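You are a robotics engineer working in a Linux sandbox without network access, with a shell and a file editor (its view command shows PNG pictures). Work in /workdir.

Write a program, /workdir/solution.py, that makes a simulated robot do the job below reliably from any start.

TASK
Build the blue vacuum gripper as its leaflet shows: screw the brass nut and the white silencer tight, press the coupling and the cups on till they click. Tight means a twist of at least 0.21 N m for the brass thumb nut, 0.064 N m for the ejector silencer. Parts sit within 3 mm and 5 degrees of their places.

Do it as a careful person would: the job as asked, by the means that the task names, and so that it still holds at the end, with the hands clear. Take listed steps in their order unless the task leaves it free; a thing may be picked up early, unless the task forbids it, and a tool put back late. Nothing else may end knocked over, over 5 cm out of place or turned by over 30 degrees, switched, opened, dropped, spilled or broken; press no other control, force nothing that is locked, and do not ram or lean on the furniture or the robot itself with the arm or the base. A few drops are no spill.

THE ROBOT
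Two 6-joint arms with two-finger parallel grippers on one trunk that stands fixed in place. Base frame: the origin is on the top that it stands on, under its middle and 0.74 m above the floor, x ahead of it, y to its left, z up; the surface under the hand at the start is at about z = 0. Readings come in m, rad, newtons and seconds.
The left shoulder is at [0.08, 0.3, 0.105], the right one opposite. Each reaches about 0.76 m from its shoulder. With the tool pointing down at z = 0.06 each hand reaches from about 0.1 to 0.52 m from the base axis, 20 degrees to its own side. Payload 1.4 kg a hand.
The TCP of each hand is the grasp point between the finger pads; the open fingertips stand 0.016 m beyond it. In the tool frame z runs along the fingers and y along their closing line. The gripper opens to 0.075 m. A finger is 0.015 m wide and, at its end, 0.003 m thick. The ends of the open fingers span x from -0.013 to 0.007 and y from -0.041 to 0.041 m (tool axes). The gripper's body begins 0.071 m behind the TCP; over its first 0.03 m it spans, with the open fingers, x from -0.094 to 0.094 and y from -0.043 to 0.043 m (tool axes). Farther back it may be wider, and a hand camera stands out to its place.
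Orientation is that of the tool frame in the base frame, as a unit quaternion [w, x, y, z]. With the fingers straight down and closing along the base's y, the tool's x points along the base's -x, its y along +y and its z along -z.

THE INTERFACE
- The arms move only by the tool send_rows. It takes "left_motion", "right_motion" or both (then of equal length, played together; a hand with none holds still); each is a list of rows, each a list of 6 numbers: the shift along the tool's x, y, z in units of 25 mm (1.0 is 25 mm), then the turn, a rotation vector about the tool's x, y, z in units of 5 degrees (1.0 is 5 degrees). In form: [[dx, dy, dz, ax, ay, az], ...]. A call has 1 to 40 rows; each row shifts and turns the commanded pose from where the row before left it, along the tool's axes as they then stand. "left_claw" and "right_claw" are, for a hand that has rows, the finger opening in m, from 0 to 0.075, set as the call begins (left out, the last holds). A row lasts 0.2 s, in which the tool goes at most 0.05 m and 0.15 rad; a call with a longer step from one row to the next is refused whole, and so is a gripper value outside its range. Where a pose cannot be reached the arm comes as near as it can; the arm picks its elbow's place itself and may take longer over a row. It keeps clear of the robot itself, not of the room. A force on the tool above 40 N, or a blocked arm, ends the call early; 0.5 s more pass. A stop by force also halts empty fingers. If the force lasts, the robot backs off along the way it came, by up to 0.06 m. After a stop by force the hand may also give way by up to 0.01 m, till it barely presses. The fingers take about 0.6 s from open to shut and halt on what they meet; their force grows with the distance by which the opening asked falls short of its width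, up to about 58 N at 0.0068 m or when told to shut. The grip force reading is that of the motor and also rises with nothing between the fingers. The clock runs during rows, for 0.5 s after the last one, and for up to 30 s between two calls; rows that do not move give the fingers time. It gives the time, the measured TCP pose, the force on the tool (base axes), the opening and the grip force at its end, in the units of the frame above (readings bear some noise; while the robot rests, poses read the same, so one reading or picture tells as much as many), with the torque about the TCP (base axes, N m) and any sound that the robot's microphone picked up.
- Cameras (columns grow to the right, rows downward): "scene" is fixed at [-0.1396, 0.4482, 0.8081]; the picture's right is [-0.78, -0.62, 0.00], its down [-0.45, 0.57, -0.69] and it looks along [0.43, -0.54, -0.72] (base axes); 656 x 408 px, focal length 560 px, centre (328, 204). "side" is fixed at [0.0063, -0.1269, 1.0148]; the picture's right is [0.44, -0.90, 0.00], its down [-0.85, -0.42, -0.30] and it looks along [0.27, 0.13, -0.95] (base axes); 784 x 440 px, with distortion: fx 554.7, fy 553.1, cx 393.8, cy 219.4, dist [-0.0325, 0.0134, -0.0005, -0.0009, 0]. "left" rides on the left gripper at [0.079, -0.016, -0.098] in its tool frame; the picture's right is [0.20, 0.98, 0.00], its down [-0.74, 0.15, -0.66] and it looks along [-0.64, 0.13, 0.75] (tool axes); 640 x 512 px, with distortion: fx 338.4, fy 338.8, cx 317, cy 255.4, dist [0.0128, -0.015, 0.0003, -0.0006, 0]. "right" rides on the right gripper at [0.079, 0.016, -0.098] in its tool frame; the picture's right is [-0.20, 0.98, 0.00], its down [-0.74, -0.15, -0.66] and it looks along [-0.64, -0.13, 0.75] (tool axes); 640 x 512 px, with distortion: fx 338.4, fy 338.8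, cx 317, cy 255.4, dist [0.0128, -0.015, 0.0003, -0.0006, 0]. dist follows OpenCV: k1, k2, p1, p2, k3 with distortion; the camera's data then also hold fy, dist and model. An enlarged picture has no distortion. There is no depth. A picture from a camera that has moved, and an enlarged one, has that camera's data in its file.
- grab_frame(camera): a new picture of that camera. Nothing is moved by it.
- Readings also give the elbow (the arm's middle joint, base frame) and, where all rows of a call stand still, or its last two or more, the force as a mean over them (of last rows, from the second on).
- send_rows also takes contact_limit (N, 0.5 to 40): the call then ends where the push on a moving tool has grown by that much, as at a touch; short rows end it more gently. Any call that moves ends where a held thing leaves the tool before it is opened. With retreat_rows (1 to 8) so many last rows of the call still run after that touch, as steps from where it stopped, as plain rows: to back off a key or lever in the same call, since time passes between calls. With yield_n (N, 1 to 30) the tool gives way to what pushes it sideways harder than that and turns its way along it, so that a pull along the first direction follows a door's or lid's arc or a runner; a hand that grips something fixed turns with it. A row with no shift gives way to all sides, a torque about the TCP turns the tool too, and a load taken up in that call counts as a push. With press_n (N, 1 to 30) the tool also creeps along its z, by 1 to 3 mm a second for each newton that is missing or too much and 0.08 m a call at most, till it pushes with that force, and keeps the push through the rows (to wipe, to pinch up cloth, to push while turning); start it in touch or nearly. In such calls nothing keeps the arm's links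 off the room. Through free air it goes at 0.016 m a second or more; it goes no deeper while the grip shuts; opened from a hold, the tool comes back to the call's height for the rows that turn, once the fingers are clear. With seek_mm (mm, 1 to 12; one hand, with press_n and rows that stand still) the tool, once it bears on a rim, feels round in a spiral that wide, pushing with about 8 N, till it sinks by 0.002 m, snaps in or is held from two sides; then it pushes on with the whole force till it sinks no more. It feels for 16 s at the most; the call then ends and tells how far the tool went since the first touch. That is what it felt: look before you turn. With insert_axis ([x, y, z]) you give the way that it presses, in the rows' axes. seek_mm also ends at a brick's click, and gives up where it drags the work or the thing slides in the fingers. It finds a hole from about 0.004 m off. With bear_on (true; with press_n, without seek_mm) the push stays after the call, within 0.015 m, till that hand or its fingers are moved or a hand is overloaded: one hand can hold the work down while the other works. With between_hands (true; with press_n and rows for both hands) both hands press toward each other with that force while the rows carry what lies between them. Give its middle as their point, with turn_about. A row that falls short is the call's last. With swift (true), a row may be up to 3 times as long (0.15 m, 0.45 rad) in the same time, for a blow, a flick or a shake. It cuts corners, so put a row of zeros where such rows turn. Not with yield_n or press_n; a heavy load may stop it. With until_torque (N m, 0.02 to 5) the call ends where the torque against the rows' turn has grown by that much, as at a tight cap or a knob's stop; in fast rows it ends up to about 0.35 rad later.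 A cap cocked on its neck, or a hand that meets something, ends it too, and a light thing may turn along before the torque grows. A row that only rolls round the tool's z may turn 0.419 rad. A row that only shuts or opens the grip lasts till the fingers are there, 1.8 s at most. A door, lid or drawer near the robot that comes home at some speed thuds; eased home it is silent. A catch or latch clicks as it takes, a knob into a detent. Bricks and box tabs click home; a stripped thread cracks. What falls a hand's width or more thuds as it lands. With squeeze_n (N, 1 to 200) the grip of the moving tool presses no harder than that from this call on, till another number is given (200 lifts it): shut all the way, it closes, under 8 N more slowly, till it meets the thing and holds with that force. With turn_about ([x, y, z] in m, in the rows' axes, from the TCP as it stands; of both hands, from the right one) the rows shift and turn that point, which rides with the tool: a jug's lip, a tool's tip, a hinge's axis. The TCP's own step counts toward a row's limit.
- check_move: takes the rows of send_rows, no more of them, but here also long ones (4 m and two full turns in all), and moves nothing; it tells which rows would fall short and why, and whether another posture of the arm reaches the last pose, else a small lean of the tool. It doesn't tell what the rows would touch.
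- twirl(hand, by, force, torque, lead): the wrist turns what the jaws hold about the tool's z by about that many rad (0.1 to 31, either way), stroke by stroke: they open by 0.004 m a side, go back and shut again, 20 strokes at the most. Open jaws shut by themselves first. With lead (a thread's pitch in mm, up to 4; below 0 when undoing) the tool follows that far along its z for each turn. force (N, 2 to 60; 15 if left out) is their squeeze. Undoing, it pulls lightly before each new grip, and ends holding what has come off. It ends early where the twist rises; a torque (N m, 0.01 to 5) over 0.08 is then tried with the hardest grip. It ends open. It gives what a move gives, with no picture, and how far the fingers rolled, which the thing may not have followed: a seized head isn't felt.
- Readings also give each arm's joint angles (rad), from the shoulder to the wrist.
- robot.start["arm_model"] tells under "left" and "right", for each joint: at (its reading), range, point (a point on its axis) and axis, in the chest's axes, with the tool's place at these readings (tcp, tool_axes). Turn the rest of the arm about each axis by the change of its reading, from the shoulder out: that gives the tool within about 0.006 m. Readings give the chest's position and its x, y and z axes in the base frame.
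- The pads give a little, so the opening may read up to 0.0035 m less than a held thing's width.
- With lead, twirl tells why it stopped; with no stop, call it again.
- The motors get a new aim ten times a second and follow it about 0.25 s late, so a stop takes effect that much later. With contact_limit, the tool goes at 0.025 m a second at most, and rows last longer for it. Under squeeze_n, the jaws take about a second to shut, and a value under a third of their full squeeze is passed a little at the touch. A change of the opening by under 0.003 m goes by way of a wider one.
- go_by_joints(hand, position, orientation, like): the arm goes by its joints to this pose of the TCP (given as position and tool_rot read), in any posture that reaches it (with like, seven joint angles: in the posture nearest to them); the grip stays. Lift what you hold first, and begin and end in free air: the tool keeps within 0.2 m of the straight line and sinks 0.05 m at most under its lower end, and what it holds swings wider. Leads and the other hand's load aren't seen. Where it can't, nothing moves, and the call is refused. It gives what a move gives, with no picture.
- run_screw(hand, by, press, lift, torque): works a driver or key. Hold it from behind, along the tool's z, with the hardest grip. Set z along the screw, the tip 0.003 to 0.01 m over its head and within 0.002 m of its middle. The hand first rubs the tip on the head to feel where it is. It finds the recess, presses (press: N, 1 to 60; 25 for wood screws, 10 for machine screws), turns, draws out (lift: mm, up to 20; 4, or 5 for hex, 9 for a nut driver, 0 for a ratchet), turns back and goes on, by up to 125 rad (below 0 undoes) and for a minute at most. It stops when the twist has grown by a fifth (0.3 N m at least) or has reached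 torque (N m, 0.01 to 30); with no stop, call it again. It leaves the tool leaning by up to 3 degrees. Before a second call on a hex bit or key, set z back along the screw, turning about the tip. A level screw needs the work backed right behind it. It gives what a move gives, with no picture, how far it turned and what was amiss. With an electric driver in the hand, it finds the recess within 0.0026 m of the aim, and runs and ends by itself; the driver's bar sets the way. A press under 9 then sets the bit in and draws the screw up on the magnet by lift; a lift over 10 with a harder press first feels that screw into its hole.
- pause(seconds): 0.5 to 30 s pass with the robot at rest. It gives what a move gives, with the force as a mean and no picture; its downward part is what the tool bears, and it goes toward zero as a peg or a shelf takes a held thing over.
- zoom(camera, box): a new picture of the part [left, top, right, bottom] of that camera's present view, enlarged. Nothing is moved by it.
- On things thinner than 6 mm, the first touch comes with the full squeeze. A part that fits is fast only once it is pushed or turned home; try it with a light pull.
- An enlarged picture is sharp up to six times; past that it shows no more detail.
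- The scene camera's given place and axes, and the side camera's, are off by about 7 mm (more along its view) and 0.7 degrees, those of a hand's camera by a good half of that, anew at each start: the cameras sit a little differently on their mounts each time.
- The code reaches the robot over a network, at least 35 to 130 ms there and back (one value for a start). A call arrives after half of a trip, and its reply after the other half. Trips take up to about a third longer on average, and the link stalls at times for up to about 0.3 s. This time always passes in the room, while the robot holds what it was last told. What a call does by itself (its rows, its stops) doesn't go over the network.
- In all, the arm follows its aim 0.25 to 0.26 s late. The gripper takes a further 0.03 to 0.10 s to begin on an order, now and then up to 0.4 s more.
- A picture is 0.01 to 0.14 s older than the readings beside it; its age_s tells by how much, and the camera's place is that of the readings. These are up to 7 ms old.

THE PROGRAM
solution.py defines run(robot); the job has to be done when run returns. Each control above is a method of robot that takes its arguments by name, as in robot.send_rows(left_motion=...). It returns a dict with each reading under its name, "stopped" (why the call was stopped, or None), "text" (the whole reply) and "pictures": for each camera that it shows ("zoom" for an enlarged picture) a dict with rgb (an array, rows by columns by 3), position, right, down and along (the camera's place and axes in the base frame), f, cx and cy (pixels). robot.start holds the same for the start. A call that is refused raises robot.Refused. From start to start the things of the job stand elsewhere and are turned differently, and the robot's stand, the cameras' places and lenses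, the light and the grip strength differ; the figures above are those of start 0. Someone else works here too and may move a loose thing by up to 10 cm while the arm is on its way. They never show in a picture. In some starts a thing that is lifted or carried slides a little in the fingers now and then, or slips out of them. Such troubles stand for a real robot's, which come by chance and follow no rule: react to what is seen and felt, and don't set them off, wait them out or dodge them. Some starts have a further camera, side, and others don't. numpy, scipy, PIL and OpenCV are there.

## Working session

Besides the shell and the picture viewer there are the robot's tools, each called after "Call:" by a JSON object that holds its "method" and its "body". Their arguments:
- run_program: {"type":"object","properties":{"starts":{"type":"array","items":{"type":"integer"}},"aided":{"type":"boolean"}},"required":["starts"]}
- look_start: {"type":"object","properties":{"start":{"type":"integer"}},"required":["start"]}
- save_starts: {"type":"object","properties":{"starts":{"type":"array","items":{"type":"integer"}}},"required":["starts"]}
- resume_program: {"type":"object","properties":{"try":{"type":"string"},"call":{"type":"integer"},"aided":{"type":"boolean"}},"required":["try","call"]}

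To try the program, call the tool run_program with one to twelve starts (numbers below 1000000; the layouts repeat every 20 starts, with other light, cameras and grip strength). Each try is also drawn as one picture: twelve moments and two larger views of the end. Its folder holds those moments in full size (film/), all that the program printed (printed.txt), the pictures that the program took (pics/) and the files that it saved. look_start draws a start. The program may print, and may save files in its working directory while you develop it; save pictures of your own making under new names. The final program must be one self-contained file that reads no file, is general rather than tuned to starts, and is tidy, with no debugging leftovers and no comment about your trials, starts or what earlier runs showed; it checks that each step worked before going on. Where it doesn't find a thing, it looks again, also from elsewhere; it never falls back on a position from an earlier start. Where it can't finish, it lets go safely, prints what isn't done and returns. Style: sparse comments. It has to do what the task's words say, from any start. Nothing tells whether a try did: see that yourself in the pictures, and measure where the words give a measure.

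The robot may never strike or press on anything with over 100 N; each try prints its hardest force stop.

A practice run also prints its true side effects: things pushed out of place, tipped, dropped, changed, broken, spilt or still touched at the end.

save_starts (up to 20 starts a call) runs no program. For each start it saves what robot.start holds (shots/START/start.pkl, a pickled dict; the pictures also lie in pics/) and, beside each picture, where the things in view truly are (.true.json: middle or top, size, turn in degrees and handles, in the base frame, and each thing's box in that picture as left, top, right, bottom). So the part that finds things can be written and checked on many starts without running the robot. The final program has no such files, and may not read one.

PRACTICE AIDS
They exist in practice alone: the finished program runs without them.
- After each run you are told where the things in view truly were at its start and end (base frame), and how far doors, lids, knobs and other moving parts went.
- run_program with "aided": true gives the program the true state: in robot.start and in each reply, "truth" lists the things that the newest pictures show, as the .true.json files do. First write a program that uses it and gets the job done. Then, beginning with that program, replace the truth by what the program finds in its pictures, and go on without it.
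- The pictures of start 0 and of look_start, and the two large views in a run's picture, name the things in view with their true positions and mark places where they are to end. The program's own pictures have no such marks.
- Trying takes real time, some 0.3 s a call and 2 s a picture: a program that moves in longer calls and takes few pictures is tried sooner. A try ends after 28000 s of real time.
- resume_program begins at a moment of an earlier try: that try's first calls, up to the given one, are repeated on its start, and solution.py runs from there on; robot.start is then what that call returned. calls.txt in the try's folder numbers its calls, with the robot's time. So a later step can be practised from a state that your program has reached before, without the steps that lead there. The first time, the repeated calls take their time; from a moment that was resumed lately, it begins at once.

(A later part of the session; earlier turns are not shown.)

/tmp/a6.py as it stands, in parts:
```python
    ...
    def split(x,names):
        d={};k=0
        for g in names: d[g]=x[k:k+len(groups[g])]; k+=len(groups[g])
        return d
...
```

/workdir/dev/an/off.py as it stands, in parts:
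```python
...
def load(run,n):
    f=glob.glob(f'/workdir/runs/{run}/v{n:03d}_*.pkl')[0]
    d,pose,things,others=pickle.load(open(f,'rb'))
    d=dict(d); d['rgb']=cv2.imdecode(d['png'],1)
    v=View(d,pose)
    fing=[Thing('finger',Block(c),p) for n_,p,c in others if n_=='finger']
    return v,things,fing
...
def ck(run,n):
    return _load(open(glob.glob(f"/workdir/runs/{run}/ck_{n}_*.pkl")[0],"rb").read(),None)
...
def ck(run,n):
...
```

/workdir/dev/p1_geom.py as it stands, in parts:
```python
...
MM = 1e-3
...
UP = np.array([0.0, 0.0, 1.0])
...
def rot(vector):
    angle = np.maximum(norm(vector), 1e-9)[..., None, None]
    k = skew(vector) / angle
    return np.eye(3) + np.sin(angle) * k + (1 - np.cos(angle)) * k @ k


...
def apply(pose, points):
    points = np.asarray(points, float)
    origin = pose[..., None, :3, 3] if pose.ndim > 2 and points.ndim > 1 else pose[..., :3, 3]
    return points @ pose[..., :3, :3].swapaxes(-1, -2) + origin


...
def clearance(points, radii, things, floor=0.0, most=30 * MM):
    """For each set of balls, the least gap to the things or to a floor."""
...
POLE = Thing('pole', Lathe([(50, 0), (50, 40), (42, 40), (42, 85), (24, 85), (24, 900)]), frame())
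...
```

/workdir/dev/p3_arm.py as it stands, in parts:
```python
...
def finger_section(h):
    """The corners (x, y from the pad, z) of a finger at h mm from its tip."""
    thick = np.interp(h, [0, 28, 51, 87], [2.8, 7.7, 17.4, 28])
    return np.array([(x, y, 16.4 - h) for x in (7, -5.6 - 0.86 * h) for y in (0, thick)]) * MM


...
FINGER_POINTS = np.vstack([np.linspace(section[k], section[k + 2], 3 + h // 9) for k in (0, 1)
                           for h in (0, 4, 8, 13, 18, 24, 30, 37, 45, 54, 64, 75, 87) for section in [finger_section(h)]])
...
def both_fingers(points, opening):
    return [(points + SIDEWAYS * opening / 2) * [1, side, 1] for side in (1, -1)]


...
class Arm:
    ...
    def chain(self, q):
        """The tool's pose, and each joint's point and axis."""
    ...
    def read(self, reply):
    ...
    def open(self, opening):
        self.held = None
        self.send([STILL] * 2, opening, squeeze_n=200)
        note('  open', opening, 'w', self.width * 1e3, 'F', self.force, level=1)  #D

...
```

View /tmp/v.png

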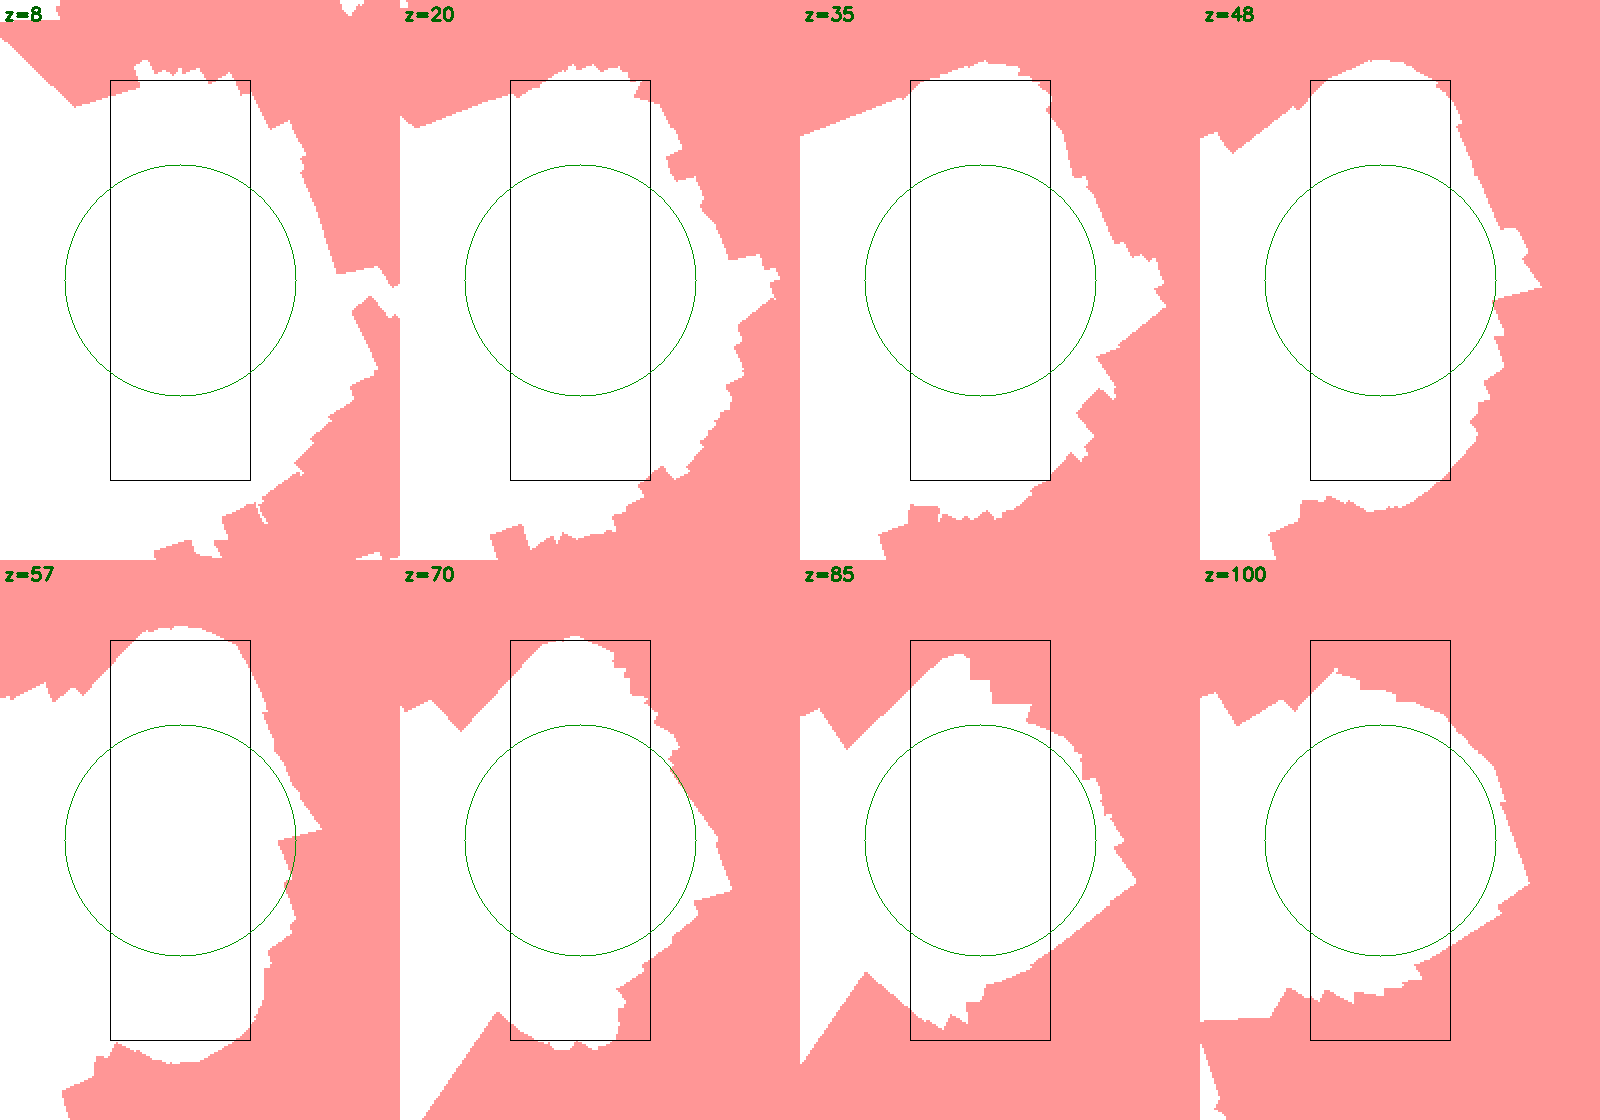

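```bash
cd /workdir && cat > /tmp/g7.py <<'EOF'
exec(open('/workdir/dev/an/off.py').read())
from scipy.optimize import least_squares
np.set_printoptions(precision=1,suppress=True,linewidth=200)
j=ck('023_start52',253); arm=j.arms[0]
out=pickle.load(open('/workdir/runs/024_start12/guard2.pkl','rb'))
B=arm.points[0]*[1,1,0]
FP=np.vstack([np.linspace(s[k],s[k+2],4+h//3) for k in (0,1) for h in range(0,88,3) for s in [finger_section(h)]])
Q=np.array([(a+b)/2 for _,a,b,*_ in out]); T=arm.chain(Q)[0]; O=np.array([o[0] for o in out])
P=np.array([apply(t,np.vstack(both_fingers(FP,o))) for t,o in zip(T,O)])-B; P*=1e3
C=(apply(T,np.array([86,16,-106])*MM)-B)*1e3
def base(p,P): return np.sqrt((P[...,0]-p[3])**2+np.maximum(np.abs(P[...,1]-p[4])-p[0],0)**2+(P[...,2]-p[1])**2)-p[2]
def res(p): return base(p,P).min(1)
p=np.array([68,35,42,0,0.])
for fs in (5,2,1):
    p=least_squares(res,p,loss='cauchy',f_scale=fs).x
r=res(p); print(p,np.percentile(r,[1,5,25,50,75,90,95]),(np.abs(r)<2).mean())
print(np.histogram(r,np.arange(-6,14,1))[0])
k=base(p,P).argmin(1); L=np.vstack(both_fingers(FP,0))[k]*1e3; L[:,1]=np.abs(L[:,1]); h=16.4-L[:,2]
for a,b in ((0,3),(3,15),(15,30),(30,45),(45,60),(60,75),(75,90)):
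    for nm,m in (('front',L[:,0]>6),('mid',(L[:,0]<=6)&(L[:,0]>-5.5-.86*h)),('back',L[:,0]<=-5.5-.86*h)):
        m=m&(h>=a)&(h<b)&(np.abs(r)<8)
        if m.sum()>2: print(a,b,nm,m.sum(),np.percentile(r[m],[10,50,90]))
m=r>3
# others: in the frame turning with joint 0
R=rot(np.outer(-Q[:,0],UP))
for i in np.flatnonzero(m)[:70]:
    W=P[i]@R[i].T; d=np.hypot(W[:,0],W[:,1]); 
    print(round(r[i],1),'finger nearest axis',W[d.argmin()],round(d.min()),'cam',R[i]@C[i],'cam base',round(base(p,C[i])),'q',Q[i]*10)
pickle.dump(p,open('/tmp/p.pkl','wb'))
EOF
python /tmp/g7.py
```

```text
[66.9 44.3 44.5 -0.6  1.2] [-7.7 -4.3 -1.2  0.4  3.2 16.6 26.4] 0.5436363636363636
[  4  18  20  38  66  79 101  53  19  16  11  11   3   6   7   7   3   8   3]
0 3 front 7 [-2.2 -1.  -0.1]
3 15 front 7 [-1.3 -0.3  0.4]
3 15 mid 3 [-0.9 -0.7 -0.6]
3 15 back 6 [-1.6 -0.3  1.4]
15 30 front 22 [-1.   0.3  0.8]
15 30 mid 13 [-1.   1.   2.6]
15 30 back 21 [-2.7 -0.1  1.5]
30 45 front 28 [-1.2  0.3  1.1]
30 45 mid 22 [0.3 0.6 2.3]
30 45 back 28 [-2.7 -0.5  1.5]
45 60 front 24 [-2.2 -0.7  0.6]
45 60 mid 55 [-2.3 -0.4  1.3]
45 60 back 53 [-4.8 -2.2  1.6]
60 75 front 7 [-2.6 -0.8  0.9]
60 75 mid 29 [-2.4 -0.   2.9]
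60 75 back 30 [-4.7 -0.9  1.9]
75 90 front 3 [-4.4 -4.2 -3.1]
75 90 mid 25 [-4.  -0.7  2.3]
75 90 back 66 [-1.3  2.8  5.6]
14.6 finger nearest axis [94.6 18.7 76.2] 96 cam [218.6 129.7 144.4] cam base 193 q [-12.8  -2.8  25.9   9.6  11.9  19.4]
11.2 finger nearest axis [ 66.3  -2.7 112.8] 66 cam [131.6 118.3 125.1] cam base 150 q [-6.6 -5.9 25.8 12.3 17.2 16.2]
8.2 finger nearest axis [60.  28.7 76.6] 66 cam [ 50.1 120.8 124.7] cam base 108 q [-10.2  -7.1  27.3   9.4  14.3   9.2]
8.6 finger nearest axis [ 62.9  19.6 111.3] 66 cam [ 87.7 137.7 167.9] cam base 161 q [-10.3  -6.   26.   12.1  13.9  12.7]
40.9 finger nearest axis [ 62.   10.5 117.4] 63 cam [ 151.4 -129.2  163.8] cam base 186 q [  5.5  -6.5  25.6  12.   16.3 -19.8]
23.0 finger nearest axis [ 66.6  -1.3 102.6] 67 cam [115.7  90.7  99.1] cam base 109 q [-4.3 -6.8 25.9 11.8 20.3 14.6]
19.4 finger nearest axis [ 58.6 -17.9  89.7] 61 cam [174.2 115.1 125.5] cam base 179 q [-4.6 -6.2 26.7 10.9 15.7 19.5]
6.8 finger nearest axis [49.6 15.  54.5] 52 cam [132.9 137.7 156.2] cam base 143 q [-0.  -7.4 28.3  9.7 11.5 17.8]
3.2 finger nearest axis [99.9 -1.3 64.2] 100 cam [160.7 140.3 135.5] cam base 173 q [-11.2  -4.1  26.7   8.8  13.3  15.9]
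9.8 finger nearest axis [66.2 -6.4 77.6] 67 cam [132.7  72.8  63.2] cam base 107 q [-3.6 -6.  26.7 11.5 21.5 16.9]
16.5 finger nearest axis [64.1 -3.7 94.6] 64 cam [130.1 129.1 130.4] cam base 152 q [-5.  -6.5 26.6 11.3 15.7 16.3]
3.5 finger nearest axis [ 99.4 -22.1  79.1] 102 cam [  95.7 -138.7  187. ] cam base 162 q [ 14.6  -4.9  26.5   9.6  20.9 -14. ]
27.3 finger nearest axis [ 62.   22.  107.6] 66 cam [ 142.3 -125.3  146. ] cam base 170 q [  6.1  -7.1  26.2  11.4  15.4 -19.3]
18.8 finger nearest axis [ 62.3 -20.2  99.8] 66 cam [168.  120.2 138.2] cam base 182 q [-7.1 -6.2 26.3 11.3 15.5 18.8]
3.9 finger nearest axis [103.   -6.4  62. ] 103 cam [179.3 137.9 137.5] cam base 176 q [-12.2  -4.   26.6   8.5  13.2  17. ]
9.2 finger nearest axis [ 62.6  12.2 103.8] 64 cam [ 115.6 -130.7  138.9] cam base 155 q [  8.4  -6.5  26.3  11.7  15.7 -17.5]
3.1 finger nearest axis [87.9  3.7 82.9] 88 cam [ 121.4 -134.2  127. ] cam base 153 q [  9.8  -5.1  26.5   9.9  16.3 -16.2]
26.6 finger nearest axis [ 63.9  15.5 129.2] 66 cam [ 133.  -133.8  157.3] cam base 175 q [  8.7  -4.4  24.9  13.4  16.3 -17.9]
4.7 finger nearest axis [ 81.   49.  107.1] 95 cam [100.9 128.7 190.9] cam base 158 q [-14.8  -1.9  25.4  11.5  10.6   9.3]
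15.8 finger nearest axis [57.2 26.4 99.6] 63 cam [ 70.9 136.8 177.1] cam base 151 q [-7.2 -5.2 26.4 11.9 12.2 11.1]
37.8 finger nearest axis [145.5 -12.   15.4] 146 cam [ 68.2  21.9 138. ] cam base 50 q [-17.4  -2.2  24.    9.7  15.7   0.5]
4.4 finger nearest axis [98.8 14.  75.2] 100 cam [140.9 144.2 167.1] cam base 175 q [-12.8  -4.   26.3   9.6  11.7  14.3]
29.6 finger nearest axis [ 61.9 -15.8 103.5] 64 cam [153.6 114.1 120.1] cam base 141 q [-1.3 -6.3 26.3 11.7 16.9 18.1]
20.6 finger nearest axis [65.2  2.3 98.8] 65 cam [  97.6 -142.6  180.7] cam base 176 q [  9.1  -6.6  26.3  11.6  18.7 -16.1]
3.1 finger nearest axis [97.1 22.2 21.1] 100 cam [140.5 141.3 148.8] cam base 150 q [-15.1  -2.2  27.7   6.9   9.4  14.1]
23.5 finger nearest axis [68.8  8.3 91.5] 69 cam [119.1 142.3 176.1] cam base 184 q [-8.6 -3.6 25.4 13.  12.8 13.5]
7.2 finger nearest axis [63.6  7.7 98.2] 64 cam [ 118.4 -133.3  125.6] cam base 151 q [  7.6  -3.9  26.   12.   16.1 -17. ]
4.7 finger nearest axis [50.  36.6 99.9] 62 cam [ 54.  126.6 181.9] cam base 148 q [-9.4 -4.3 26.5 11.8 11.4  9. ]
22.7 finger nearest axis [120.5  14.3  -1.3] 121 cam [ 76.   15.9 137.4] cam base 49 q [-18.5   0.1  23.6  10.3  15.7  -0. ]
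13.1 finger nearest axis [ 62.2 -16.5 116.2] 64 cam [153.7  96.1 108.9] cam base 148 q [-4.7 -6.1 25.8 12.6 18.8 18.5]
3.8 finger nearest axis [ 62.8  14.7 111.7] 64 cam [ 51.4 107.4 158.3] cam base 121 q [-11.8  -4.5  25.4  11.6  14.7   7.7]
13.7 finger nearest axis [117.7 -10.5  28.5] 118 cam [ 53.   29.2 157.1] cam base 70 q [-17.9  -2.6  23.9  10.9  15.6   1. ]
3.2 finger nearest axis [ 74.5  40.5 111.5] 85 cam [ 88.8 108.6 189.3] cam base 142 q [-14.9  -0.2  24.9  12.2  11.    6.5]
43.8 finger nearest axis [ 60.8 -15.9 122.3] 63 cam [158.5 121.5 158.1] cam base 160 q [-0.2 -6.6 25.6 12.5 15.7 18.4]
12.9 finger nearest axis [92.3 -2.  74.5] 92 cam [ 183.7 -132.7  139.3] cam base 184 q [ 10.6  -4.7  26.5   8.9  17.4 -20.2]
8.6 finger nearest axis [62.8 -5.9 82.1] 63 cam [139.6 137.9 158.1] cam base 182 q [-8.6 -6.6 26.9 10.8 13.2 17. ]
7.7 finger nearest axis [ 65.2  10.8 116.2] 66 cam [103. 131. 152.] cam base 154 q [-9.6 -6.5 25.8 12.2 15.7 13.9]
5.0 finger nearest axis [64.5 16.7 83.3] 67 cam [ 129.1 -129.9  119.6] cam base 154 q [  7.2  -6.2  27.   10.5  15.7 -18.2]
17.8 finger nearest axis [ 64.8 -13.5 118.4] 66 cam [156.7 110.9 109.3] cam base 156 q [-4.5 -4.2 25.4 13.  17.3 18.2]
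7.4 finger nearest axis [60.4 27.7 87.3] 67 cam [ 78.7 124.2 123. ] cam base 121 q [-8.5 -5.6 26.6 10.5 15.7 11.2]
14.7 finger nearest axis [ 62.1  15.3 110.6] 64 cam [ 61.  113.4 146.2] cam base 119 q [-9.3 -5.6 25.6 11.4 15.7  9.2]
10.4 finger nearest axis [ 65.   11.6 106.4] 66 cam [109.6 125.9 124.5] cam base 137 q [-6.2 -4.5 25.8 12.2 16.5 14. ]
36.0 finger nearest axis [ 63.4  14.6 127.8] 65 cam [ 132.5 -133.8  160.3] cam base 175 q [  6.2  -4.9  25.1  13.1  16.3 -18. ]
27.4 finger nearest axis [133.2 -10.8  33.3] 134 cam [ 56.9  24.9 155.9] cam base 67 q [-18.5  -3.   23.8  10.6  15.7   0.7]
26.5 finger nearest axis [61.8  4.8 77.7] 62 cam [162.6 130.3 158. ] cam base 167 q [-0.6 -6.9 27.2 10.2 13.  18.9]
26.3 finger nearest axis [65.8 -9.7 90.6] 67 cam [127.6  73.   75.5] cam base 99 q [-1.9 -6.4 26.3 11.8 21.7 16.2]
19.7 finger nearest axis [64.3  4.2 87.2] 64 cam [116.4 139.6 148.3] cam base 151 q [-4.4 -6.4 26.9 11.  13.8 15.2]
8.5 finger nearest axis [94.5  2.2 81.2] 95 cam [150.6 141.5 155. ] cam base 180 q [-11.   -4.7  26.3   9.8  13.1  15.5]
17.2 finger nearest axis [ 67.6   2.1 110.7] 68 cam [123.3 140.  169.5] cam base 179 q [-9.9 -5.7 25.8 12.2 13.7 15.1]
5.6 finger nearest axis [86.8 27.3 90.3] 91 cam [113.4 141.7 183.7] cam base 177 q [-12.4  -3.9  26.1  10.8  11.1  12.4]
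40.9 finger nearest axis [ 59.8 -19.8 116. ] 63 cam [170.6 117.3 151.9] cam base 179 q [-2.6 -6.4 25.7 12.1 15.7 19.1]
11.9 finger nearest axis [ 99.3 -29.6 104. ] 104 cam [ 39.2  53.7 122.8] cam base 48 q [-17.2  -5.5  25.6   9.5  16.4   3.4]
35.5 finger nearest axis [ 60.5 -19.8 112.6] 64 cam [179.4 111.8 142.8] cam base 187 q [-4.1 -6.2 25.8 11.9 16.  19.7]
19.6 finger nearest axis [ 65.4  -9.1 113.6] 66 cam [141.3 125.5 154.6] cam base 175 q [-7.9 -7.4 26.  11.9 15.8 17.2]
11.3 finger nearest axis [63.9 -4.8 90.9] 64 cam [135.  128.2 126.7] cam base 157 q [-5.8 -6.5 26.8 11.1 15.7 16.6]
9.4 finger nearest axis [62.4 -6.5 81.4] 63 cam [136.6 138.6 157.7] cam base 181 q [-8.1 -6.6 27.  10.8 13.2 16.8]
4.2 finger nearest axis [107.9 -24.   68.2] 111 cam [ 172.7 -141.4  176.3] cam base 166 q [ 18.3  -4.7  26.8   7.8  20.2 -19.1]
3.4 finger nearest axis [ 99.5 -21.2  80.9] 102 cam [206.5 118.8 116.9] cam base 155 q [-15.4  -4.   26.    9.3  15.7  18.9]
10.5 finger nearest axis [ 64.9  -0.8 122.3] 65 cam [125.7 119.1 140.7] cam base 154 q [-8.1 -6.8 25.6 12.5 17.2 15.9]
38.2 finger nearest axis [ 60.5 -17.5 109.4] 63 cam [177.1 114.6 145.2] cam base 181 q [-2.6 -6.3 26.  11.8 15.7 19.6]
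4.9 finger nearest axis [91.1 37.7 91.8] 99 cam [113.2 138.  184. ] cam base 166 q [-14.   -2.8  25.8  10.7  10.7  11.3]
16.5 finger nearest axis [ 65.   13.8 103.7] 66 cam [ 134.  -136.9  150.5] cam base 173 q [  9.6  -5.1  25.9  11.8  17.  -18. ]
33.9 finger nearest axis [ 59.  -23.6 122.1] 64 cam [172.3 111.  144.1] cam base 183 q [-4.7 -6.3 25.6 12.4 16.5 19.3]
22.2 finger nearest axis [ 67.1   9.8 102. ] 68 cam [ 113.7 -139.3  167.8] cam base 174 q [  8.5  -7.   26.3  11.4  17.4 -17.3]
19.8 finger nearest axis [64.7 10.4 66.2] 66 cam [ 92.2 143.2 155.6] cam base 134 q [-3.3 -8.8 28.1  9.9 12.5 14.9]
16.8 finger nearest axis [ 67.3   4.2 100.1] 67 cam [  98.6 -139.7  166.6] cam base 166 q [  9.   -7.4  26.5  11.3  17.5 -16.5]
25.5 finger nearest axis [63.3 -3.7 92.7] 63 cam [131.8 138.6 161.7] cam base 170 q [-4.5 -6.6 26.6 11.3 13.5 16.4]
4.6 finger nearest axis [83.5 11.3 78.2] 84 cam [127.6 134.7 121.4] cam base 157 q [-8.8 -5.  26.8  9.8 15.  14.5]
3.0 finger nearest axis [69.1 32.7 92.8] 76 cam [ 84.6 135.6 183.4] cam base 168 q [-10.8  -3.8  26.3  11.4  11.   10.6]
38.0 finger nearest axis [ 60.3 -16.  102.4] 62 cam [177.5 115.1 140.6] cam base 160 q [ 0.5 -6.3 26.2 11.4 15.5 19.6]
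```

```bash
cd /workdir && cat > /tmp/g8.py <<'EOF'
exec(open('/tmp/g7.py').read().split('def base')[0])
import re
def base(p,P): return np.sqrt(P[...,0]**2+np.maximum(np.abs(P[...,1])-p[0],0)**2+(P[...,2]-p[1])**2)-p[2]
def sh(p,P): return np.sqrt(P[...,0]**2+P[...,1]**2+np.maximum(np.maximum(p[3]-P[...,2],P[...,2]-p[4]),0)**2)-p[5]
def res(p): return np.minimum(base(p,P).min(1),sh(p,P).min(1))
for z0 in (70,90,110):
    p=np.array([67,44,44.5,z0,125,65.])
    for fs in (3,1.5): p=least_squares(res,p,loss='cauchy',f_scale=fs).x
    r=res(p); print(p,np.percentile(r,[1,5,25,50,75,90,95,98]),(np.abs(r)<2).mean())
print(np.histogram(r,np.arange(-6,14,1))[0])
PL=np.array([(x,y,z) for x in np.linspace(-92,10,8) for y in (-47,0,47) for z in (-70,-101)])*MM
W=(apply(T,PL)-B)*1e3; pr=np.minimum(base(p,W).min(1),sh(p,W).min(1))
cr=np.minimum(base(p,C),sh(p,C))
print('palm gap pct',np.percentile(pr,[0,1,5,25]),'cam',np.percentile(cr,[0,1,5,25]))
for i in np.flatnonzero(r>3.5): print(round(r[i],1),'palm',round(pr[i],1),'cam',round(cr[i],1),C[i],Q[i]*10)
old=pickle.load(open('/workdir/runs/020_start3/guard.pkl','rb'))
def all3(o,q):
    t=arm.chain(q)[0]; f=lambda X:np.minimum(base(p,X),sh(p,X)).min()
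    fp=apply(t,np.vstack(both_fingers(FINGER_POINTS,o)))
    return np.array([f((fp-B)*1e3),f((apply(t,PL)-B)*1e3),f((apply(t,np.array([[86,16,-106]])*MM)-B)*1e3),clearance(fp,0,[POLE],-1,.1)*1e3,clearance(apply(t,PL),0,[POLE],-1,.1)*1e3,clearance(apply(t,np.array([[86,16,-106]])*MM),0,[POLE],-1,.1)*1e3])
okk=[]
for o,pa,t in old:
    m=re.search(r'row (\d+): ([^;]*);',t)
    if m and 'body' in m.group(2):
        k=int(m.group(1))-1; g=all3(o,pa[k]); okk.append(all3(o,pa[k-1]))
        if g[0]>2.5: print('old fail',g,pa[k]*10,(arm.chain(pa[k])[0][:3,3]-B)*1e3)
    elif 'every' in t: okk.append(all3(o,pa[-1]))
print(np.percentile(okk,[0,1,3,10],axis=0))
EOF
python /tmp/g8.py
```

```text
[ 69.8  44.5  41.2  94.7 113.4  65.1] [-6.7 -3.3 -1.2  0.1  1.5  4.   6.3 13.3] 0.649090909090909
[ 69.8  44.5  41.2  94.7 113.4  65.1] [-6.7 -3.3 -1.2  0.1  1.5  4.   6.3 13.3] 0.649090909090909
[ 69.8  44.5  41.2  94.7 113.4  65.1] [-6.7 -3.3 -1.2  0.1  1.5  4.   6.3 13.3] 0.649090909090909
[  5   8  17  40  79 105 101  72  40  18  16  11   3   4   0   3   3   2   2]
palm gap pct [-24.1 -12.8  -8.   -2.5] cam [-2.6  9.8 41.6 81.2]
15.9 palm 4.7 cam 190.9 [ 186.9 -172.3  144.4] [-12.8  -2.8  25.9   9.6  11.9  19.4]
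4.4 palm -4.7 cam 126.3 [190.9   1.2 127.1] [-6.8 -8.7 27.8  9.6 16.3 17.7]
3.8 palm -10.5 cam 66.2 [129.2  20.2 124.7] [-10.2  -7.1  27.3   9.4  14.3   9.2]
5.2 palm -3.6 cam 118.8 [148.3  80.1 187. ] [ 14.6  -4.9  26.5   9.6  20.9 -14. ]
3.9 palm -5.9 cam 162.4 [ 191.7 -120.1  137.5] [-12.2  -4.   26.6   8.5  13.2  17. ]
5.2 palm 1.3 cam 116.3 [179.   26.4 127. ] [  9.8  -5.1  26.5   9.9  16.3 -16.2]
4.3 palm 2.0 cam 115.8 [137.  -89.3 190.9] [-14.8  -1.9  25.4  11.5  10.6   9.3]
4.2 palm -2.5 cam 111.8 [137.1  82.7 188.8] [ 14.8  -2.8  25.8  10.4  21.3 -11.9]
37.0 palm 53.3 cam 10.6 [  9.8 -71.  138. ] [-17.4  -2.2  24.    9.7  15.7   0.5]
4.6 palm -4.3 cam 143.5 [178.6 -93.4 167.1] [-12.8  -4.   26.3   9.6  11.7  14.3]
3.6 palm -14.2 cam 137.2 [ 149.8 -131.4  148.8] [-15.1  -2.2  27.7   6.9   9.4  14.1]
4.2 palm -0.1 cam 130.7 [185.5   3.4 176.1] [-8.6 -3.6 25.4 13.  12.8 13.5]
22.3 palm 43.4 cam 16.1 [ -5.7 -77.4 137.4] [-18.5   0.1  23.6  10.3  15.7  -0. ]
12.9 palm 48.8 cam 9.5 [ 17.2 -58.  157.1] [-17.9  -2.6  23.9  10.9  15.6   1. ]
3.8 palm -12.5 cam 113.0 [167.6  58.3 128.8] [-5.4 -8.8 28.4  9.5 14.2 16.1]
15.2 palm 3.7 cam 163.0 [205.5  95.6 139.3] [ 10.6  -4.7  26.5   8.9  17.4 -20.2]
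26.8 palm 58.9 cam 10.1 [  8.5 -61.5 155.9] [-18.5  -3.   23.8  10.6  15.7   0.7]
9.5 palm 0.5 cam 145.7 [194.3 -70.4 155. ] [-11.   -4.7  26.3   9.8  13.1  15.5]
6.4 palm -2.6 cam 129.5 [170.8 -61.2 183.7] [-12.4  -3.9  26.1  10.8  11.1  12.4]
11.8 palm 30.5 cam 2.0 [ 47.3 -46.7 122.8] [-17.2  -5.5  25.6   9.5  16.4   3.4]
6.0 palm -3.8 cam 166.8 [ 93.2 202.8 176.3] [ 18.3  -4.7  26.8   7.8  20.2 -19.1]
3.8 palm -0.5 cam 124.3 [189.1  10.4 114.8] [-6.9 -5.6 26.9 10.6 15.6 16.5]
4.6 palm -0.9 cam 126.8 [155.4 -87.7 184. ] [-14.   -2.8  25.8  10.7  10.7  11.3]
4.4 palm -4.3 cam 139.7 [196.8 -49.5 141.4] [-9.7 -5.9 26.8 10.3 14.1 17.1]
5.9 palm -11.7 cam 110.3 [133.1 106.2 155.6] [-3.3 -8.8 28.1  9.9 12.5 14.9]
5.5 palm 2.1 cam 120.5 [185.1 -11.9 121.4] [-8.8 -5.  26.8  9.8 15.  14.5]
4.7 palm -4.9 cam 109.4 [159.5 -10.3 183.4] [-10.8  -3.8  26.3  11.4  11.   10.6]
4.6 palm 20.1 cam 3.4 [ 39.  -55.1 124.9] [-18.7  -3.6  25.4   9.8  16.4   3.3]
13.3 palm 3.4 cam 145.1 [203.4  51.5 127.3] [  9.4  -4.6  26.4   9.4  16.5 -18.5]
7.4 palm 0.3 cam 120.8 [185.9   3.2 116.7] [  8.   -5.4  26.8  10.   15.7 -17.5]
9.0 palm 0.8 cam 138.4 [197.5 -41.4 139.9] [-9.7 -4.8 26.5  9.7 13.9 15.4]
4.0 palm -5.3 cam 133.4 [171.9  91.5 152.3] [ 13.2  -3.6  26.7   8.3  19.8 -15.7]
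10.9 palm 3.3 cam 142.2 [191.3  78.2 130.6] [ 11.3  -1.6  25.4  10.1  17.8 -15.9]
3.7 palm -5.9 cam 116.5 [173.7  36.1 152.4] [ 11.2  -4.4  26.6   9.5  18.9 -14.8]
6.1 palm 4.5 cam 123.5 [154.1 -86.1 180. ] [-14.1  -3.2  25.7  10.9  11.5  11.3]
4.8 palm 0.4 cam 154.2 [200.6 -88.7 118.7] [-10.1  -4.8  26.4   9.8  15.7  18.2]
7.5 palm -3.5 cam 101.9 [152.7  -0.8 181.1] [ 10.8  -4.9  26.5  11.1  20.  -12.9]
16.4 palm 57.6 cam 102.3 [ 69.7 131.7 189.8] [16.   2.8 21.7 13.8 17.9 -6.1]
25.8 palm 39.2 cam 12.6 [  9.7 -75.2 130.6] [-17.6  -0.5  24.    9.7  15.6   0.6]
7.9 palm -1.9 cam 123.6 [185.6  14.6 144.5] [  9.3  -5.9  26.8  10.2  17.5 -17.2]
7.2 palm -0.3 cam 158.1 [208.2 -80.5 115.7] [-9.3 -4.8 26.5  9.6 15.7 18.7]
10.9 palm 7.3 cam 11.2 [ 70.  -24.1  76.1] [-10.3  -8.2  26.9   8.9  21.    6.5]
34.7 palm 24.6 cam 15.8 [49.  98.7 40.9] [14.8 -5.3 27.3  4.7 10.5 -7.8]
5.3 palm -5.1 cam 124.8 [154.1  82.  188.2] [ 14.1  -3.9  26.2  10.   21.  -14. ]
11.4 palm 2.2 cam 144.4 [191.3  80.1 143.4] [ 11.3  -4.5  26.2   9.3  17.5 -17.6]
3.5 palm 19.5 cam 93.1 [157.7   7.8  84. ] [  7.7  -5.   26.3  10.2  12.4 -16.1]
5.0 palm 4.6 cam 147.7 [ 152.  -127.   191.3] [-14.9  -2.7  25.6  10.2  10.1  12.6]
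4.5 palm 14.5 cam 93.8 [157.2  23.4 101.8] [  9.8  -4.6  26.3   9.5  14.5 -14.3]
5.1 palm 3.2 cam 145.2 [207.7 -33.6 114.4] [-8.  -6.  27.3  8.4 15.9 17.2]
5.1 palm 2.6 cam 144.7 [204.5 -46.8 119.7] [-8.6 -5.2 26.6 10.1 15.7 17.7]
5.1 palm 5.2 cam 120.5 [171.9 -36.2 173.4] [-11.2  -3.4  26.   10.6  11.7  11.5]
21.5 palm 40.8 cam 15.3 [ -4.5 -76.1 139. ] [-19.1   0.   23.8  10.3  14.8  -0. ]
5.5 palm 9.6 cam 99.5 [150.8  58.  145.2] [ 12.9  -3.   26.    9.4  18.5 -12.3]
3.8 palm 23.9 cam 116.0 [177.1  37.7  89.2] [  8.4  -4.4  25.9  10.6  12.7 -17.9]
4.7 palm 19.4 cam 78.6 [135.9  43.1 131.6] [ 12.   -5.3  25.3  11.   14.2 -13. ]
5.0 palm 9.3 cam 92.7 [114.7  90.8 172.8] [15.7 -1.1 25.3 10.4 20.6 -9.7]
10.2 palm 6.3 cam 145.7 [204.8  50.2 114.5] [  8.6  -6.2  27.2   7.9  14.9 -19.1]
14.3 palm 1.1 cam 131.7 [160.4 107.4 151.8] [-1.8 -6.6 29.4  7.2  9.6 18.4]
6.6 palm 11.7 cam 109.5 [174.3   9.8 119.2] [  8.9  -4.7  26.3   9.8  15.7 -15.4]
4.0 palm 34.2 cam 86.4 [137.9  62.7 118.1] [ 11.9  -2.1  24.4  11.4  13.6 -12.8]
3.9 palm 22.8 cam 131.3 [173.2  92.1 123.8] [ 12.2  -2.1  24.9  11.   15.8 -15.9]
5.7 palm 12.3 cam 90.7 [108.1  92.  177.7] [16.1 -1.  25.  10.8 20.5 -9.2]
13.9 palm 9.8 cam 151.7 [207.9  61.4 114.5] [  9.3  -3.9  26.1   9.2  15.7 -18.6]
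12.8 palm 7.2 cam 179.5 [ 175.8 -161.8  166.2] [-13.9  -1.8  25.1  10.4  11.3  15.7]
9.4 palm 25.0 cam -0.6 [ 28.1 -55.6 130.3] [-21.   -4.   25.7   9.4  13.9   2.1]
4.5 palm 9.0 cam 72.6 [137.5   8.1  95.5] [  6.8  -5.8  25.4  12.4  10.2 -16.7]
old fail [ 48.  108.2  93.5  36.2  17.1 100. ] [18.  -0.6 20.1 14.4 15.3  0.9] [-45.4 145.5 111.2]
old fail [147.6 143.7 238.   13.8  20.    6.7] [13.8  1.8 20.8  8.8 15.7 15.6] [ 11.7 299.1  14.8]
old fail [101.9  98.3 139.8   9.2   2.9 100. ] [ 15.5   0.4  21.7   9.3  15.7 -10.5] [ 43.1 240.6  30.1]
old fail [ 36.1  39.   -0.8 100.  100.  100. ] [-7.2 -3.4 25.2  9.3 15.8  2.1] [103.8 -79.2  21. ]
old fail [149.3 160.6 203.5 -19.6 -14.1 100. ] [ 17.6  -0.9  18.3  13.2  16.4 -11.8] [  5.4 256.9 148.3]
old fail [185.1 212.  207.7 -20.9  -3.1  64.9] [18.   3.7 14.5 14.4 17.4 -5.4] [-20.  305.8 119.6]
old fail [102.1 108.9 133.1  10.6  -0.8 100. ] [19.1 -2.4 19.8 13.7 18.9 -6.4] [ 13.5 195.6 155. ]
old fail [ 73.4  71.7   6.4 100.  100.  100. ] [ 1.8 -2.2 24.7  8.9 15.7  1.3] [143.3  31.4  13.3]
old fail [178.5 172.6 320.8  -8.   -9.7  60.6] [15.1  1.2 17.9 12.3 15.7 20.3] [-19.9 324.6 102.8]
old fail [122.3 154.8 141.6 -15.7 -13.6 100. ] [17.4  0.3 17.8 13.9 17.7 -4. ] [ 11.7 230.9 137.8]
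old fail [112.5 160.7 126.2 -21.8  -9.8 100. ] [17.3  0.8 18.  13.8 16.9 -1.7] [ -8.8 224.7 119.4]
old fail [143.4 177.9 143.5 -17.6 -14.2 100. ] [17.5 -0.  17.4 13.4 15.7  2.1] [-54.1 237.4 144. ]
old fail [171.  167.  153.8  -7.3  -6.7 100. ] [15.9  2.8 18.4  9.8 15.4 -6.7] [ 17.1 308.2  39.1]
old fail [141.2 165.2 135.7  -3.2 -18.8 100. ] [18.  -1.5 17.7 13.7 15.6  2.2] [-60.8 214.7 170.2]
old fail [112.4 149.4 118.2   1.8  -7.4 100. ] [17.5 -1.3 18.5 13.8 15.3  1.2] [-47.8 197.9 149.2]
old fail [134.3 147.7 160.  -18.3 -17.7 100. ] [18.1 -1.3 18.1 13.5 15.7 -8.5] [-23.1 233.2 156.5]
old fail [131.7 139.7 172.7  -3.7 -16.2 100. ] [ 16.1   0.4  19.4  11.6  15.7 -10.4] [ 28.9 257.8  86.2]
old fail [  7.3  14.   -4.  100.  100.  100. ] [21.5 -7.4 25.7 10.5 16.8  3.7] [-63.   99.6  52.2]
old fail [  2.6   7.6  37.3  66.4  55.5 100. ] [19.3 -3.4 25.6  9.2 15.7  5.5] [-66.  109.1  13.1]
old fail [148.1 185.3 161.6 -19.9  -3.5 100. ] [17.4  2.  16.4 14.  17.5 -3.2] [ -0.6 263.9 124.7]
old fail [136.4 175.2 154.3 -23.5 -13.2 100. ] [17.7  1.6 17.  14.  17.8 -3.5] [ -2.2 251.8 125.9]
old fail [118.7 164.2 130.8 -13.1  -2.9 100. ] [16.9  0.7 17.7 13.8 16.7 -2.1] [ -2.2 229.  126.3]
old fail [ 43.8  35.3   3.5 100.  100.  100. ] [-4.6 -5.2 25.8  8.9 16.4  3.3] [125.4 -59.6  28.5]
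old fail [ 67.9  66.2  16.2 100.  100.  100. ] [ 3.  -0.6 23.7 10.4 16.3 -2.6] [136.4  20.5  22. ]
old fail [136.9 160.  138.2 -12.5 -16.5 100. ] [17.3 -0.8 17.7 13.6 16.  -4.6] [-13.  233.3 157.1]
old fail [154.1 169.  142.3 -16.7 -15.5 100. ] [16.4 -0.9 17.8 12.7 14.5 -5.9] [-13.8 254.5 152.9]
old fail [ 86.2  74.1  16.3  36.8  27.2 100. ] [18.7 -6.3 25.4  6.8 13.6 -3.3] [-82.2 191.1  68.6]
old fail [114.8 167.7 128.5 -19.9  -7.8 100. ] [17.1  0.7 17.9 13.9 15.4  0.4] [-37.5 218.6 122.6]
old fail [ 47.7  40.2 207.5   5.8  24.2  31.6] [13.2 -2.3 25.   8.   9.8 16.9] [-74.2 229.3  61.9]
old fail [  2.8  -1.2 106.1 100.  100.  100. ] [-11.   -6.4  25.8  12.   15.7  13.8] [ 86.6 -72.7  44.6]
old fail [ 56.3  63.2   3.6  51.4  40.  100. ] [17.5 -5.6 24.1  9.7 14.5 -3.6] [-35.2 165.3  76.4]
old fail [129.6 177.6 139.5 -18.6 -13.6 100. ] [17.3  0.5 17.1 14.4 15.6  0.1] [-38.3 223.8 142.3]
old fail [114.9 114.8 105.   -3.4  -5.7 100. ] [16.1 -0.8 21.7  8.7 16.6  4.4] [-12.9 245.6  53.6]
old fail [138.5 189.9 148.6 -14.3  -1.7 100. ] [16.9  1.7 16.6 14.2 15.8 -0.6] [-24.5 244.2 125.6]
old fail [136.1 129.5 274.6  -9.    9.2  11.8] [14.1 -1.8 20.4 11.9 12.4 17.5] [-54.  263.8 136.2]
old fail [  2.7   0.1 140.8 100.  100.  100. ] [-12.7  -6.4  24.6  14.1  12.1  13.2] [119.2 -51.2 101. ]
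old fail [116.7 151.2 135.8 -16.9 -11.9 100. ] [17.1 -0.2 18.3 13.6 14.1  2.3] [-66.9 209.6 134.9]
old fail [ 32.4  41.1  13.6 100.  100.  100. ] [-8.9 -3.7 23.8 11.4 15.7 -4. ] [  68.5 -111.6   60.9]
old fail [161.2 157.2 273.2  -1.8  46.8  44.1] [11.8  2.6 20.3  8.8  9.9 15.1] [ -3.7 328.8  55.6]
old fail [ 22.6  18.3   4.7 100.  100.  100. ] [-0.1 -6.3 24.9 10.7 14.1 -6.4] [130.4  -1.9  60.3]
old fail [ 13.5  21.4  10.4 100.  100.  100. ] [-20.6  -3.5  24.8  10.8  16.1  -5.2] [-78.9 -85.6  37.2]
old fail [ 87.6 146.7 116.7 -16.7 -15.7 100. ] [16.4  1.2 18.6 13.9 15.5  0.1] [-17.5 201.8 100. ]
old fail [  5.2   1.4   0.1 100.  100.  100. ] [-18.4  -8.6  24.9  11.9  12.3  -7.9] [  -5.4 -118.2   84.1]
old fail [ 68.9  70.3  13.5  32.2  24.  100. ] [17.4 -4.6 25.   7.4 14.5 -3. ] [-40.  191.5  44.7]
old fail [ 78.8 123.5 105.7  28.9  19.1 100. ] [18.7 -1.4 19.3 14.4 15.5  1.4] [-58.  159.4 136.7]
old fail [146.4 184.9 177.7 -22.  -12.5 100. ] [16.9  1.2 16.6 13.6 17.8 -5.8] [ 26.7 271.3 144.1]
old fail [ 67.4  64.2  10.  100.  100.  100. ] [-3.3 -3.3 23.7 10.3 15.5 -3. ] [141.7 -58.6  53. ]
old fail [ 47.7  68.6   9.8 100.  100.  100. ] [ 7.5 -2.9 23.6 10.8 15.7 -0.1] [105.6  96.7  53.1]
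old fail [ 97.9 126.6 152.6  -9.8 -17.9 100. ] [18.9 -1.4 19.4 13.2 19.  -7.5] [ 12.3 221.9 145.5]
old fail [120.9 153.  195.  -22.4 -16.9  95.6] [17.7 -0.4 17.9 14.1 20.1 12.1] [-15.6 243.7 141.8]
old fail [111.7 145.1 174.2 -13.7 -19.7 100. ] [ 17.4  -1.2  18.5  13.4  14.8 -11. ] [-15.4 237.1 143.6]
old fail [ 54.   74.2 180.1  -1.5  17.6 100. ] [ 14.3  -0.4  23.    9.9  12.9 -19.4] [ 26.7 226.2  13.7]
old fail [171.1 204.7 190.9 -19.3 -16.  100. ] [16.4  1.3 15.8 13.4 15.8 -6.7] [  7.4 294.8 148.2]
old fail [114.1 152.5 129.3   0.8  -3.1 100. ] [16.7 -0.7 18.  13.8 16.7 -3.5] [ 10.3 221.7 149. ]
old fail [170.2 213.  219.2 -13.9  -6.3  37.7] [15.2  3.  14.7 14.5 14.8  5.1] [-20.8 296.5 135.2]
old fail [ 89.4 107.6 207.5  15.3   5.7 100. ] [ 15.3   1.   22.4   7.9  18.  -15.9] [ 90.9 262.8  14.6]
old fail [ 55.2  82.1  88.1   3.6  -1.9 100. ] [15.1  2.6 20.8 11.4 17.1 -3.7] [ 51.1 184.1  23.2]
old fail [105.1 118.4 163.2  66.2  63.2  13.3] [13.5 -0.1 21.8  8.2 19.8 12.1] [ 87.2 261.7  38. ]
old fail [148.5 194.5 199.6 -17.5  -8.3  49.3] [14.6  3.  15.5 14.4 14.3  4.1] [-10.4 278.8 118. ]
old fail [ 53.6  57.6  13.8  24.3  41.8 100. ] [20.  -3.7 24.9  8.3 14.8 -4.7] [-67.  157.2  28.8]
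old fail [173.9 211.  179.2 -22.6 -17.7  68.8] [15.7  2.3 15.7 13.5 15.7  2.3] [-10.1 288.7 126.9]
old fail [ 40.5  40.   -0.8 100.  100.  100. ] [-8.8 -8.2 24.3 10.6 12.  -6.1] [124.  -93.3 108.3]
old fail [ 67.9  88.1 149.5  -1.5  24.1  77.1] [14.1 -0.5 21.9 10.  15.7  9.7] [ -1.2 224.3  45.8]
old fail [ 47.7  56.9  12.1 100.  100.  100. ] [ 7.1 -4.2 23.6 10.8 15.3 -3.5] [119.1  91.   68.7]
old fail [161.2 185.6 269.3  18.9  27.8  10.8] [14.3  1.6 17.7 12.  15.7 14.2] [  0.8 309.6  94.8]
old fail [125.1 166.6 159.7 -17.7 -15.4 100. ] [16.9  0.9 17.4 13.7 18.7 -4.8] [ 38.9 249.6 137.2]
old fail [196.5 231.  261.6  29.4  18.6   9.8] [15.1  3.2 13.8 14.2 15.3  7.9] [-18.5 328.5 142.1]
old fail [131.8 171.1 167.2  -9.4 -20.5 100. ] [15.5  1.  17.5 12.9 15.7 -7.3] [ 35.5 264.3 118.4]
old fail [ 96.9 137.4 126.   -1.1  -8.1 100. ] [17.  -1.3 18.6 14.  15.1  2.8] [-46.5 193.2 145.7]
old fail [175.2 192.9 240.6  -1.9   4.  100. ] [ 15.5   4.8  17.3  10.5  18.8 -11.7] [ 96.8 327.4  24.4]
old fail [121.1 158.8 143.7  -0.1  15.9  88.7] [14.   5.2 17.1 13.5 15.4  0.7] [ 31.6 238.7  32.4]
old fail [166.1 205.6 192.  -20.5 -17.2  65.1] [15.7  1.8 15.7 13.7 15.7  4.4] [-19.4 285.1 137.5]
old fail [114.1 168.5 137.3 -23.5 -10.7 100. ] [15.7  1.7 17.5 14.  15.4  0.7] [ -7.  227.3 108.6]
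old fail [158.8 184.1 203.8 -23.4 -12.   78.1] [17.1  0.1 17.2 12.8 18.8  9.2] [-21.4 281.3 145.6]
old fail [ 65.4  81.4  36.6  14.5  10.7 100. ] [15.2 -1.  22.8  9.7 15.7 -1.2] [ 14.4 183.8  37.6]
old fail [ 53.5  69.9 111.9   7.8   6.6 100. ] [16.  -0.4 22.9  8.9 15.7 -9.9] [ 31.7 214.6  21.8]
old fail [155.4 204.2 237.5 -14.9   0.7  26.3] [14.7  2.9 14.9 14.9 14.3  7.2] [-23.4 287.2 136.4]
old fail [121.3 155.9 210.4   1.    1.4  40.3] [14.5  0.7 18.5 12.3 15.6  9.9] [ -6.  266.2 102.3]
old fail [198.3 230.4 217.6 -21.7 -23.4  87.3] [17.   2.8 14.2 13.8 15.8 -6.7] [-13.  324.5 145.3]
old fail [116.6 168.2 130.7 -19.8 -17.5 100. ] [16.3  0.6 17.8 14.1 15.6  0.5] [-17.7 219.6 126.9]
old fail [167.7 213.7 204.4  -1.2   7.3  41.6] [14.7  4.5 14.2 14.9 15.1  2.6] [  8.8 293.5 104. ]
old fail [  2.7  31.1 131.6 100.  100.   79. ] [ 9.3 -4.5 25.6 10.3 15.7 16.7] [ 54.2 147.8  28.8]
old fail [159.3 200.8 179.9 -20.2 -20.5  95.3] [16.9  2.7 15.5 14.  17.2 -3.8] [  7.2 286.2 125.7]
old fail [ 29.6  56.1  12.6  87.   98.1 100. ] [10.8 -2.6 23.7 10.3 15.7 -2.8] [ 81.8 127.7  45.2]
old fail [120.9 149.2 105.2 -13.1 -14.2 100. ] [15.3 -0.5 19.5 11.3 15.3 -3.4] [ 17.8 242.8 101.7]
old fail [135.3 167.7 122.8 -13.   -7.5 100. ] [16.7 -1.1 18.  13.5 15.8  0.3] [-23.1 221.3 154.8]
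old fail [ 94.8 103.9  93.3   3.5   3.3 100. ] [14.1 -2.1 23.5  6.3 10.5 -9. ] [ -9.1 270.4  53.5]
old fail [  6.4  14.4 187.9 100.  100.  100. ] [-1.3 -6.3 25.5 10.7 12.5 20.2] [177.7  67.2  76.8]
old fail [ 67.6  94.4 185.3   0.3  18.6  63.5] [14.7 -1.5 22.2 10.7 15.7 13.6] [-20.6 219.8  61.5]
old fail [159.4 180.5 286.9   0.3  -1.4  52.3] [15.5  2.2 18.  11.7 18.  18.3] [  2.  322.1  63. ]
old fail [139.2 173.6 125.9 -20.7 -11.1 100. ] [16.4 -0.7 17.7 13.4 15.8 -1.2] [-10.2 232.3 151. ]
old fail [106.4 120.1 141.1   9.7   1.  100. ] [ 14.3   0.5  21.4   8.2  13.6 -10.3] [ 42.1 272.9  30.1]
old fail [142.5 184.6 155.3 -15.5 -20.2 100. ] [16.   1.1 16.7 13.6 15.7 -4.3] [ 10.8 261.1 134.4]
old fail [132.1 163.4 201.6 -23.2 -20.5  97. ] [16.9 -0.5 17.6 13.5 17.8 10.1] [-33.  252.2 149.5]
old fail [117.2 152.5 191.1  -7.7  -0.8  56.3] [14.5  0.6 18.6 12.3 15.7  8.5] [ -3.4 259.3 102.2]
old fail [ 95.2 127.7 163.6 -20.5  -7.3 100. ] [18.8 -1.5 19.2 13.6 17.8 -9.1] [  2.4 218.9 145.5]
old fail [  2.5  54.5  36.5 100.  100.  100. ] [-17.4  -1.2  23.   12.9  15.4   1. ] [  -8.5 -105.2   62.2]
old fail [ 14.1  32.8 180.2   0.1  17.9  70.3] [13.9 -1.1 25.4  7.8  9.4 14.5] [-98.  199.9  38.1]
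old fail [ 33.6  54.2  24.7 100.  100.  100. ] [-4.6 -0.5 23.2 12.2 16.4 -1.8] [ 89.8 -66.1  46.4]
old fail [139.7 156.  193.9   2.8  17.4  21.9] [14.3  1.9 18.6 10.8 15.7  8.5] [  8.4 289.8  62.8]
old fail [159.5 192.9 140.9 -19.6 -10.1 100. ] [16.6  0.2 17.1 13.3 15.8 -0.2] [-20.8 251.9 147.4]
old fail [128.5 160.6 125.4  -5.1  -5.2 100. ] [17.  -1.6 18.  13.7 15.8  1.5] [-33.4 211.5 163.3]
old fail [175.8 183.9 167.   -2.9  14.4 100. ] [15.1  4.  17.5  9.9 15.7 -6.4] [ 44.9 323.9  23.7]
old fail [ 44.8  65.4 189.1   0.1  29.6  51.5] [12.7 -0.8 23.4 10.3 10.8 12.7] [-56.3 210.2  62.1]
old fail [ 35.   56.7  10.8  39.8  29.9 100. ] [15.4 -2.2 23.7  9.9 15.7 -2. ] [ 13.9 155.8  37.3]
[[-20.8 -16.7  -5.9 -23.7 -22.9   5.3]
 [-14.5  -7.3   4.5 -22.6 -20.3  19.9]
 [-10.1  -1.6  14.3 -19.1 -17.7  40.1]
 [ -1.7   9.2  38.   -1.9  -0.5  67. ]]
```

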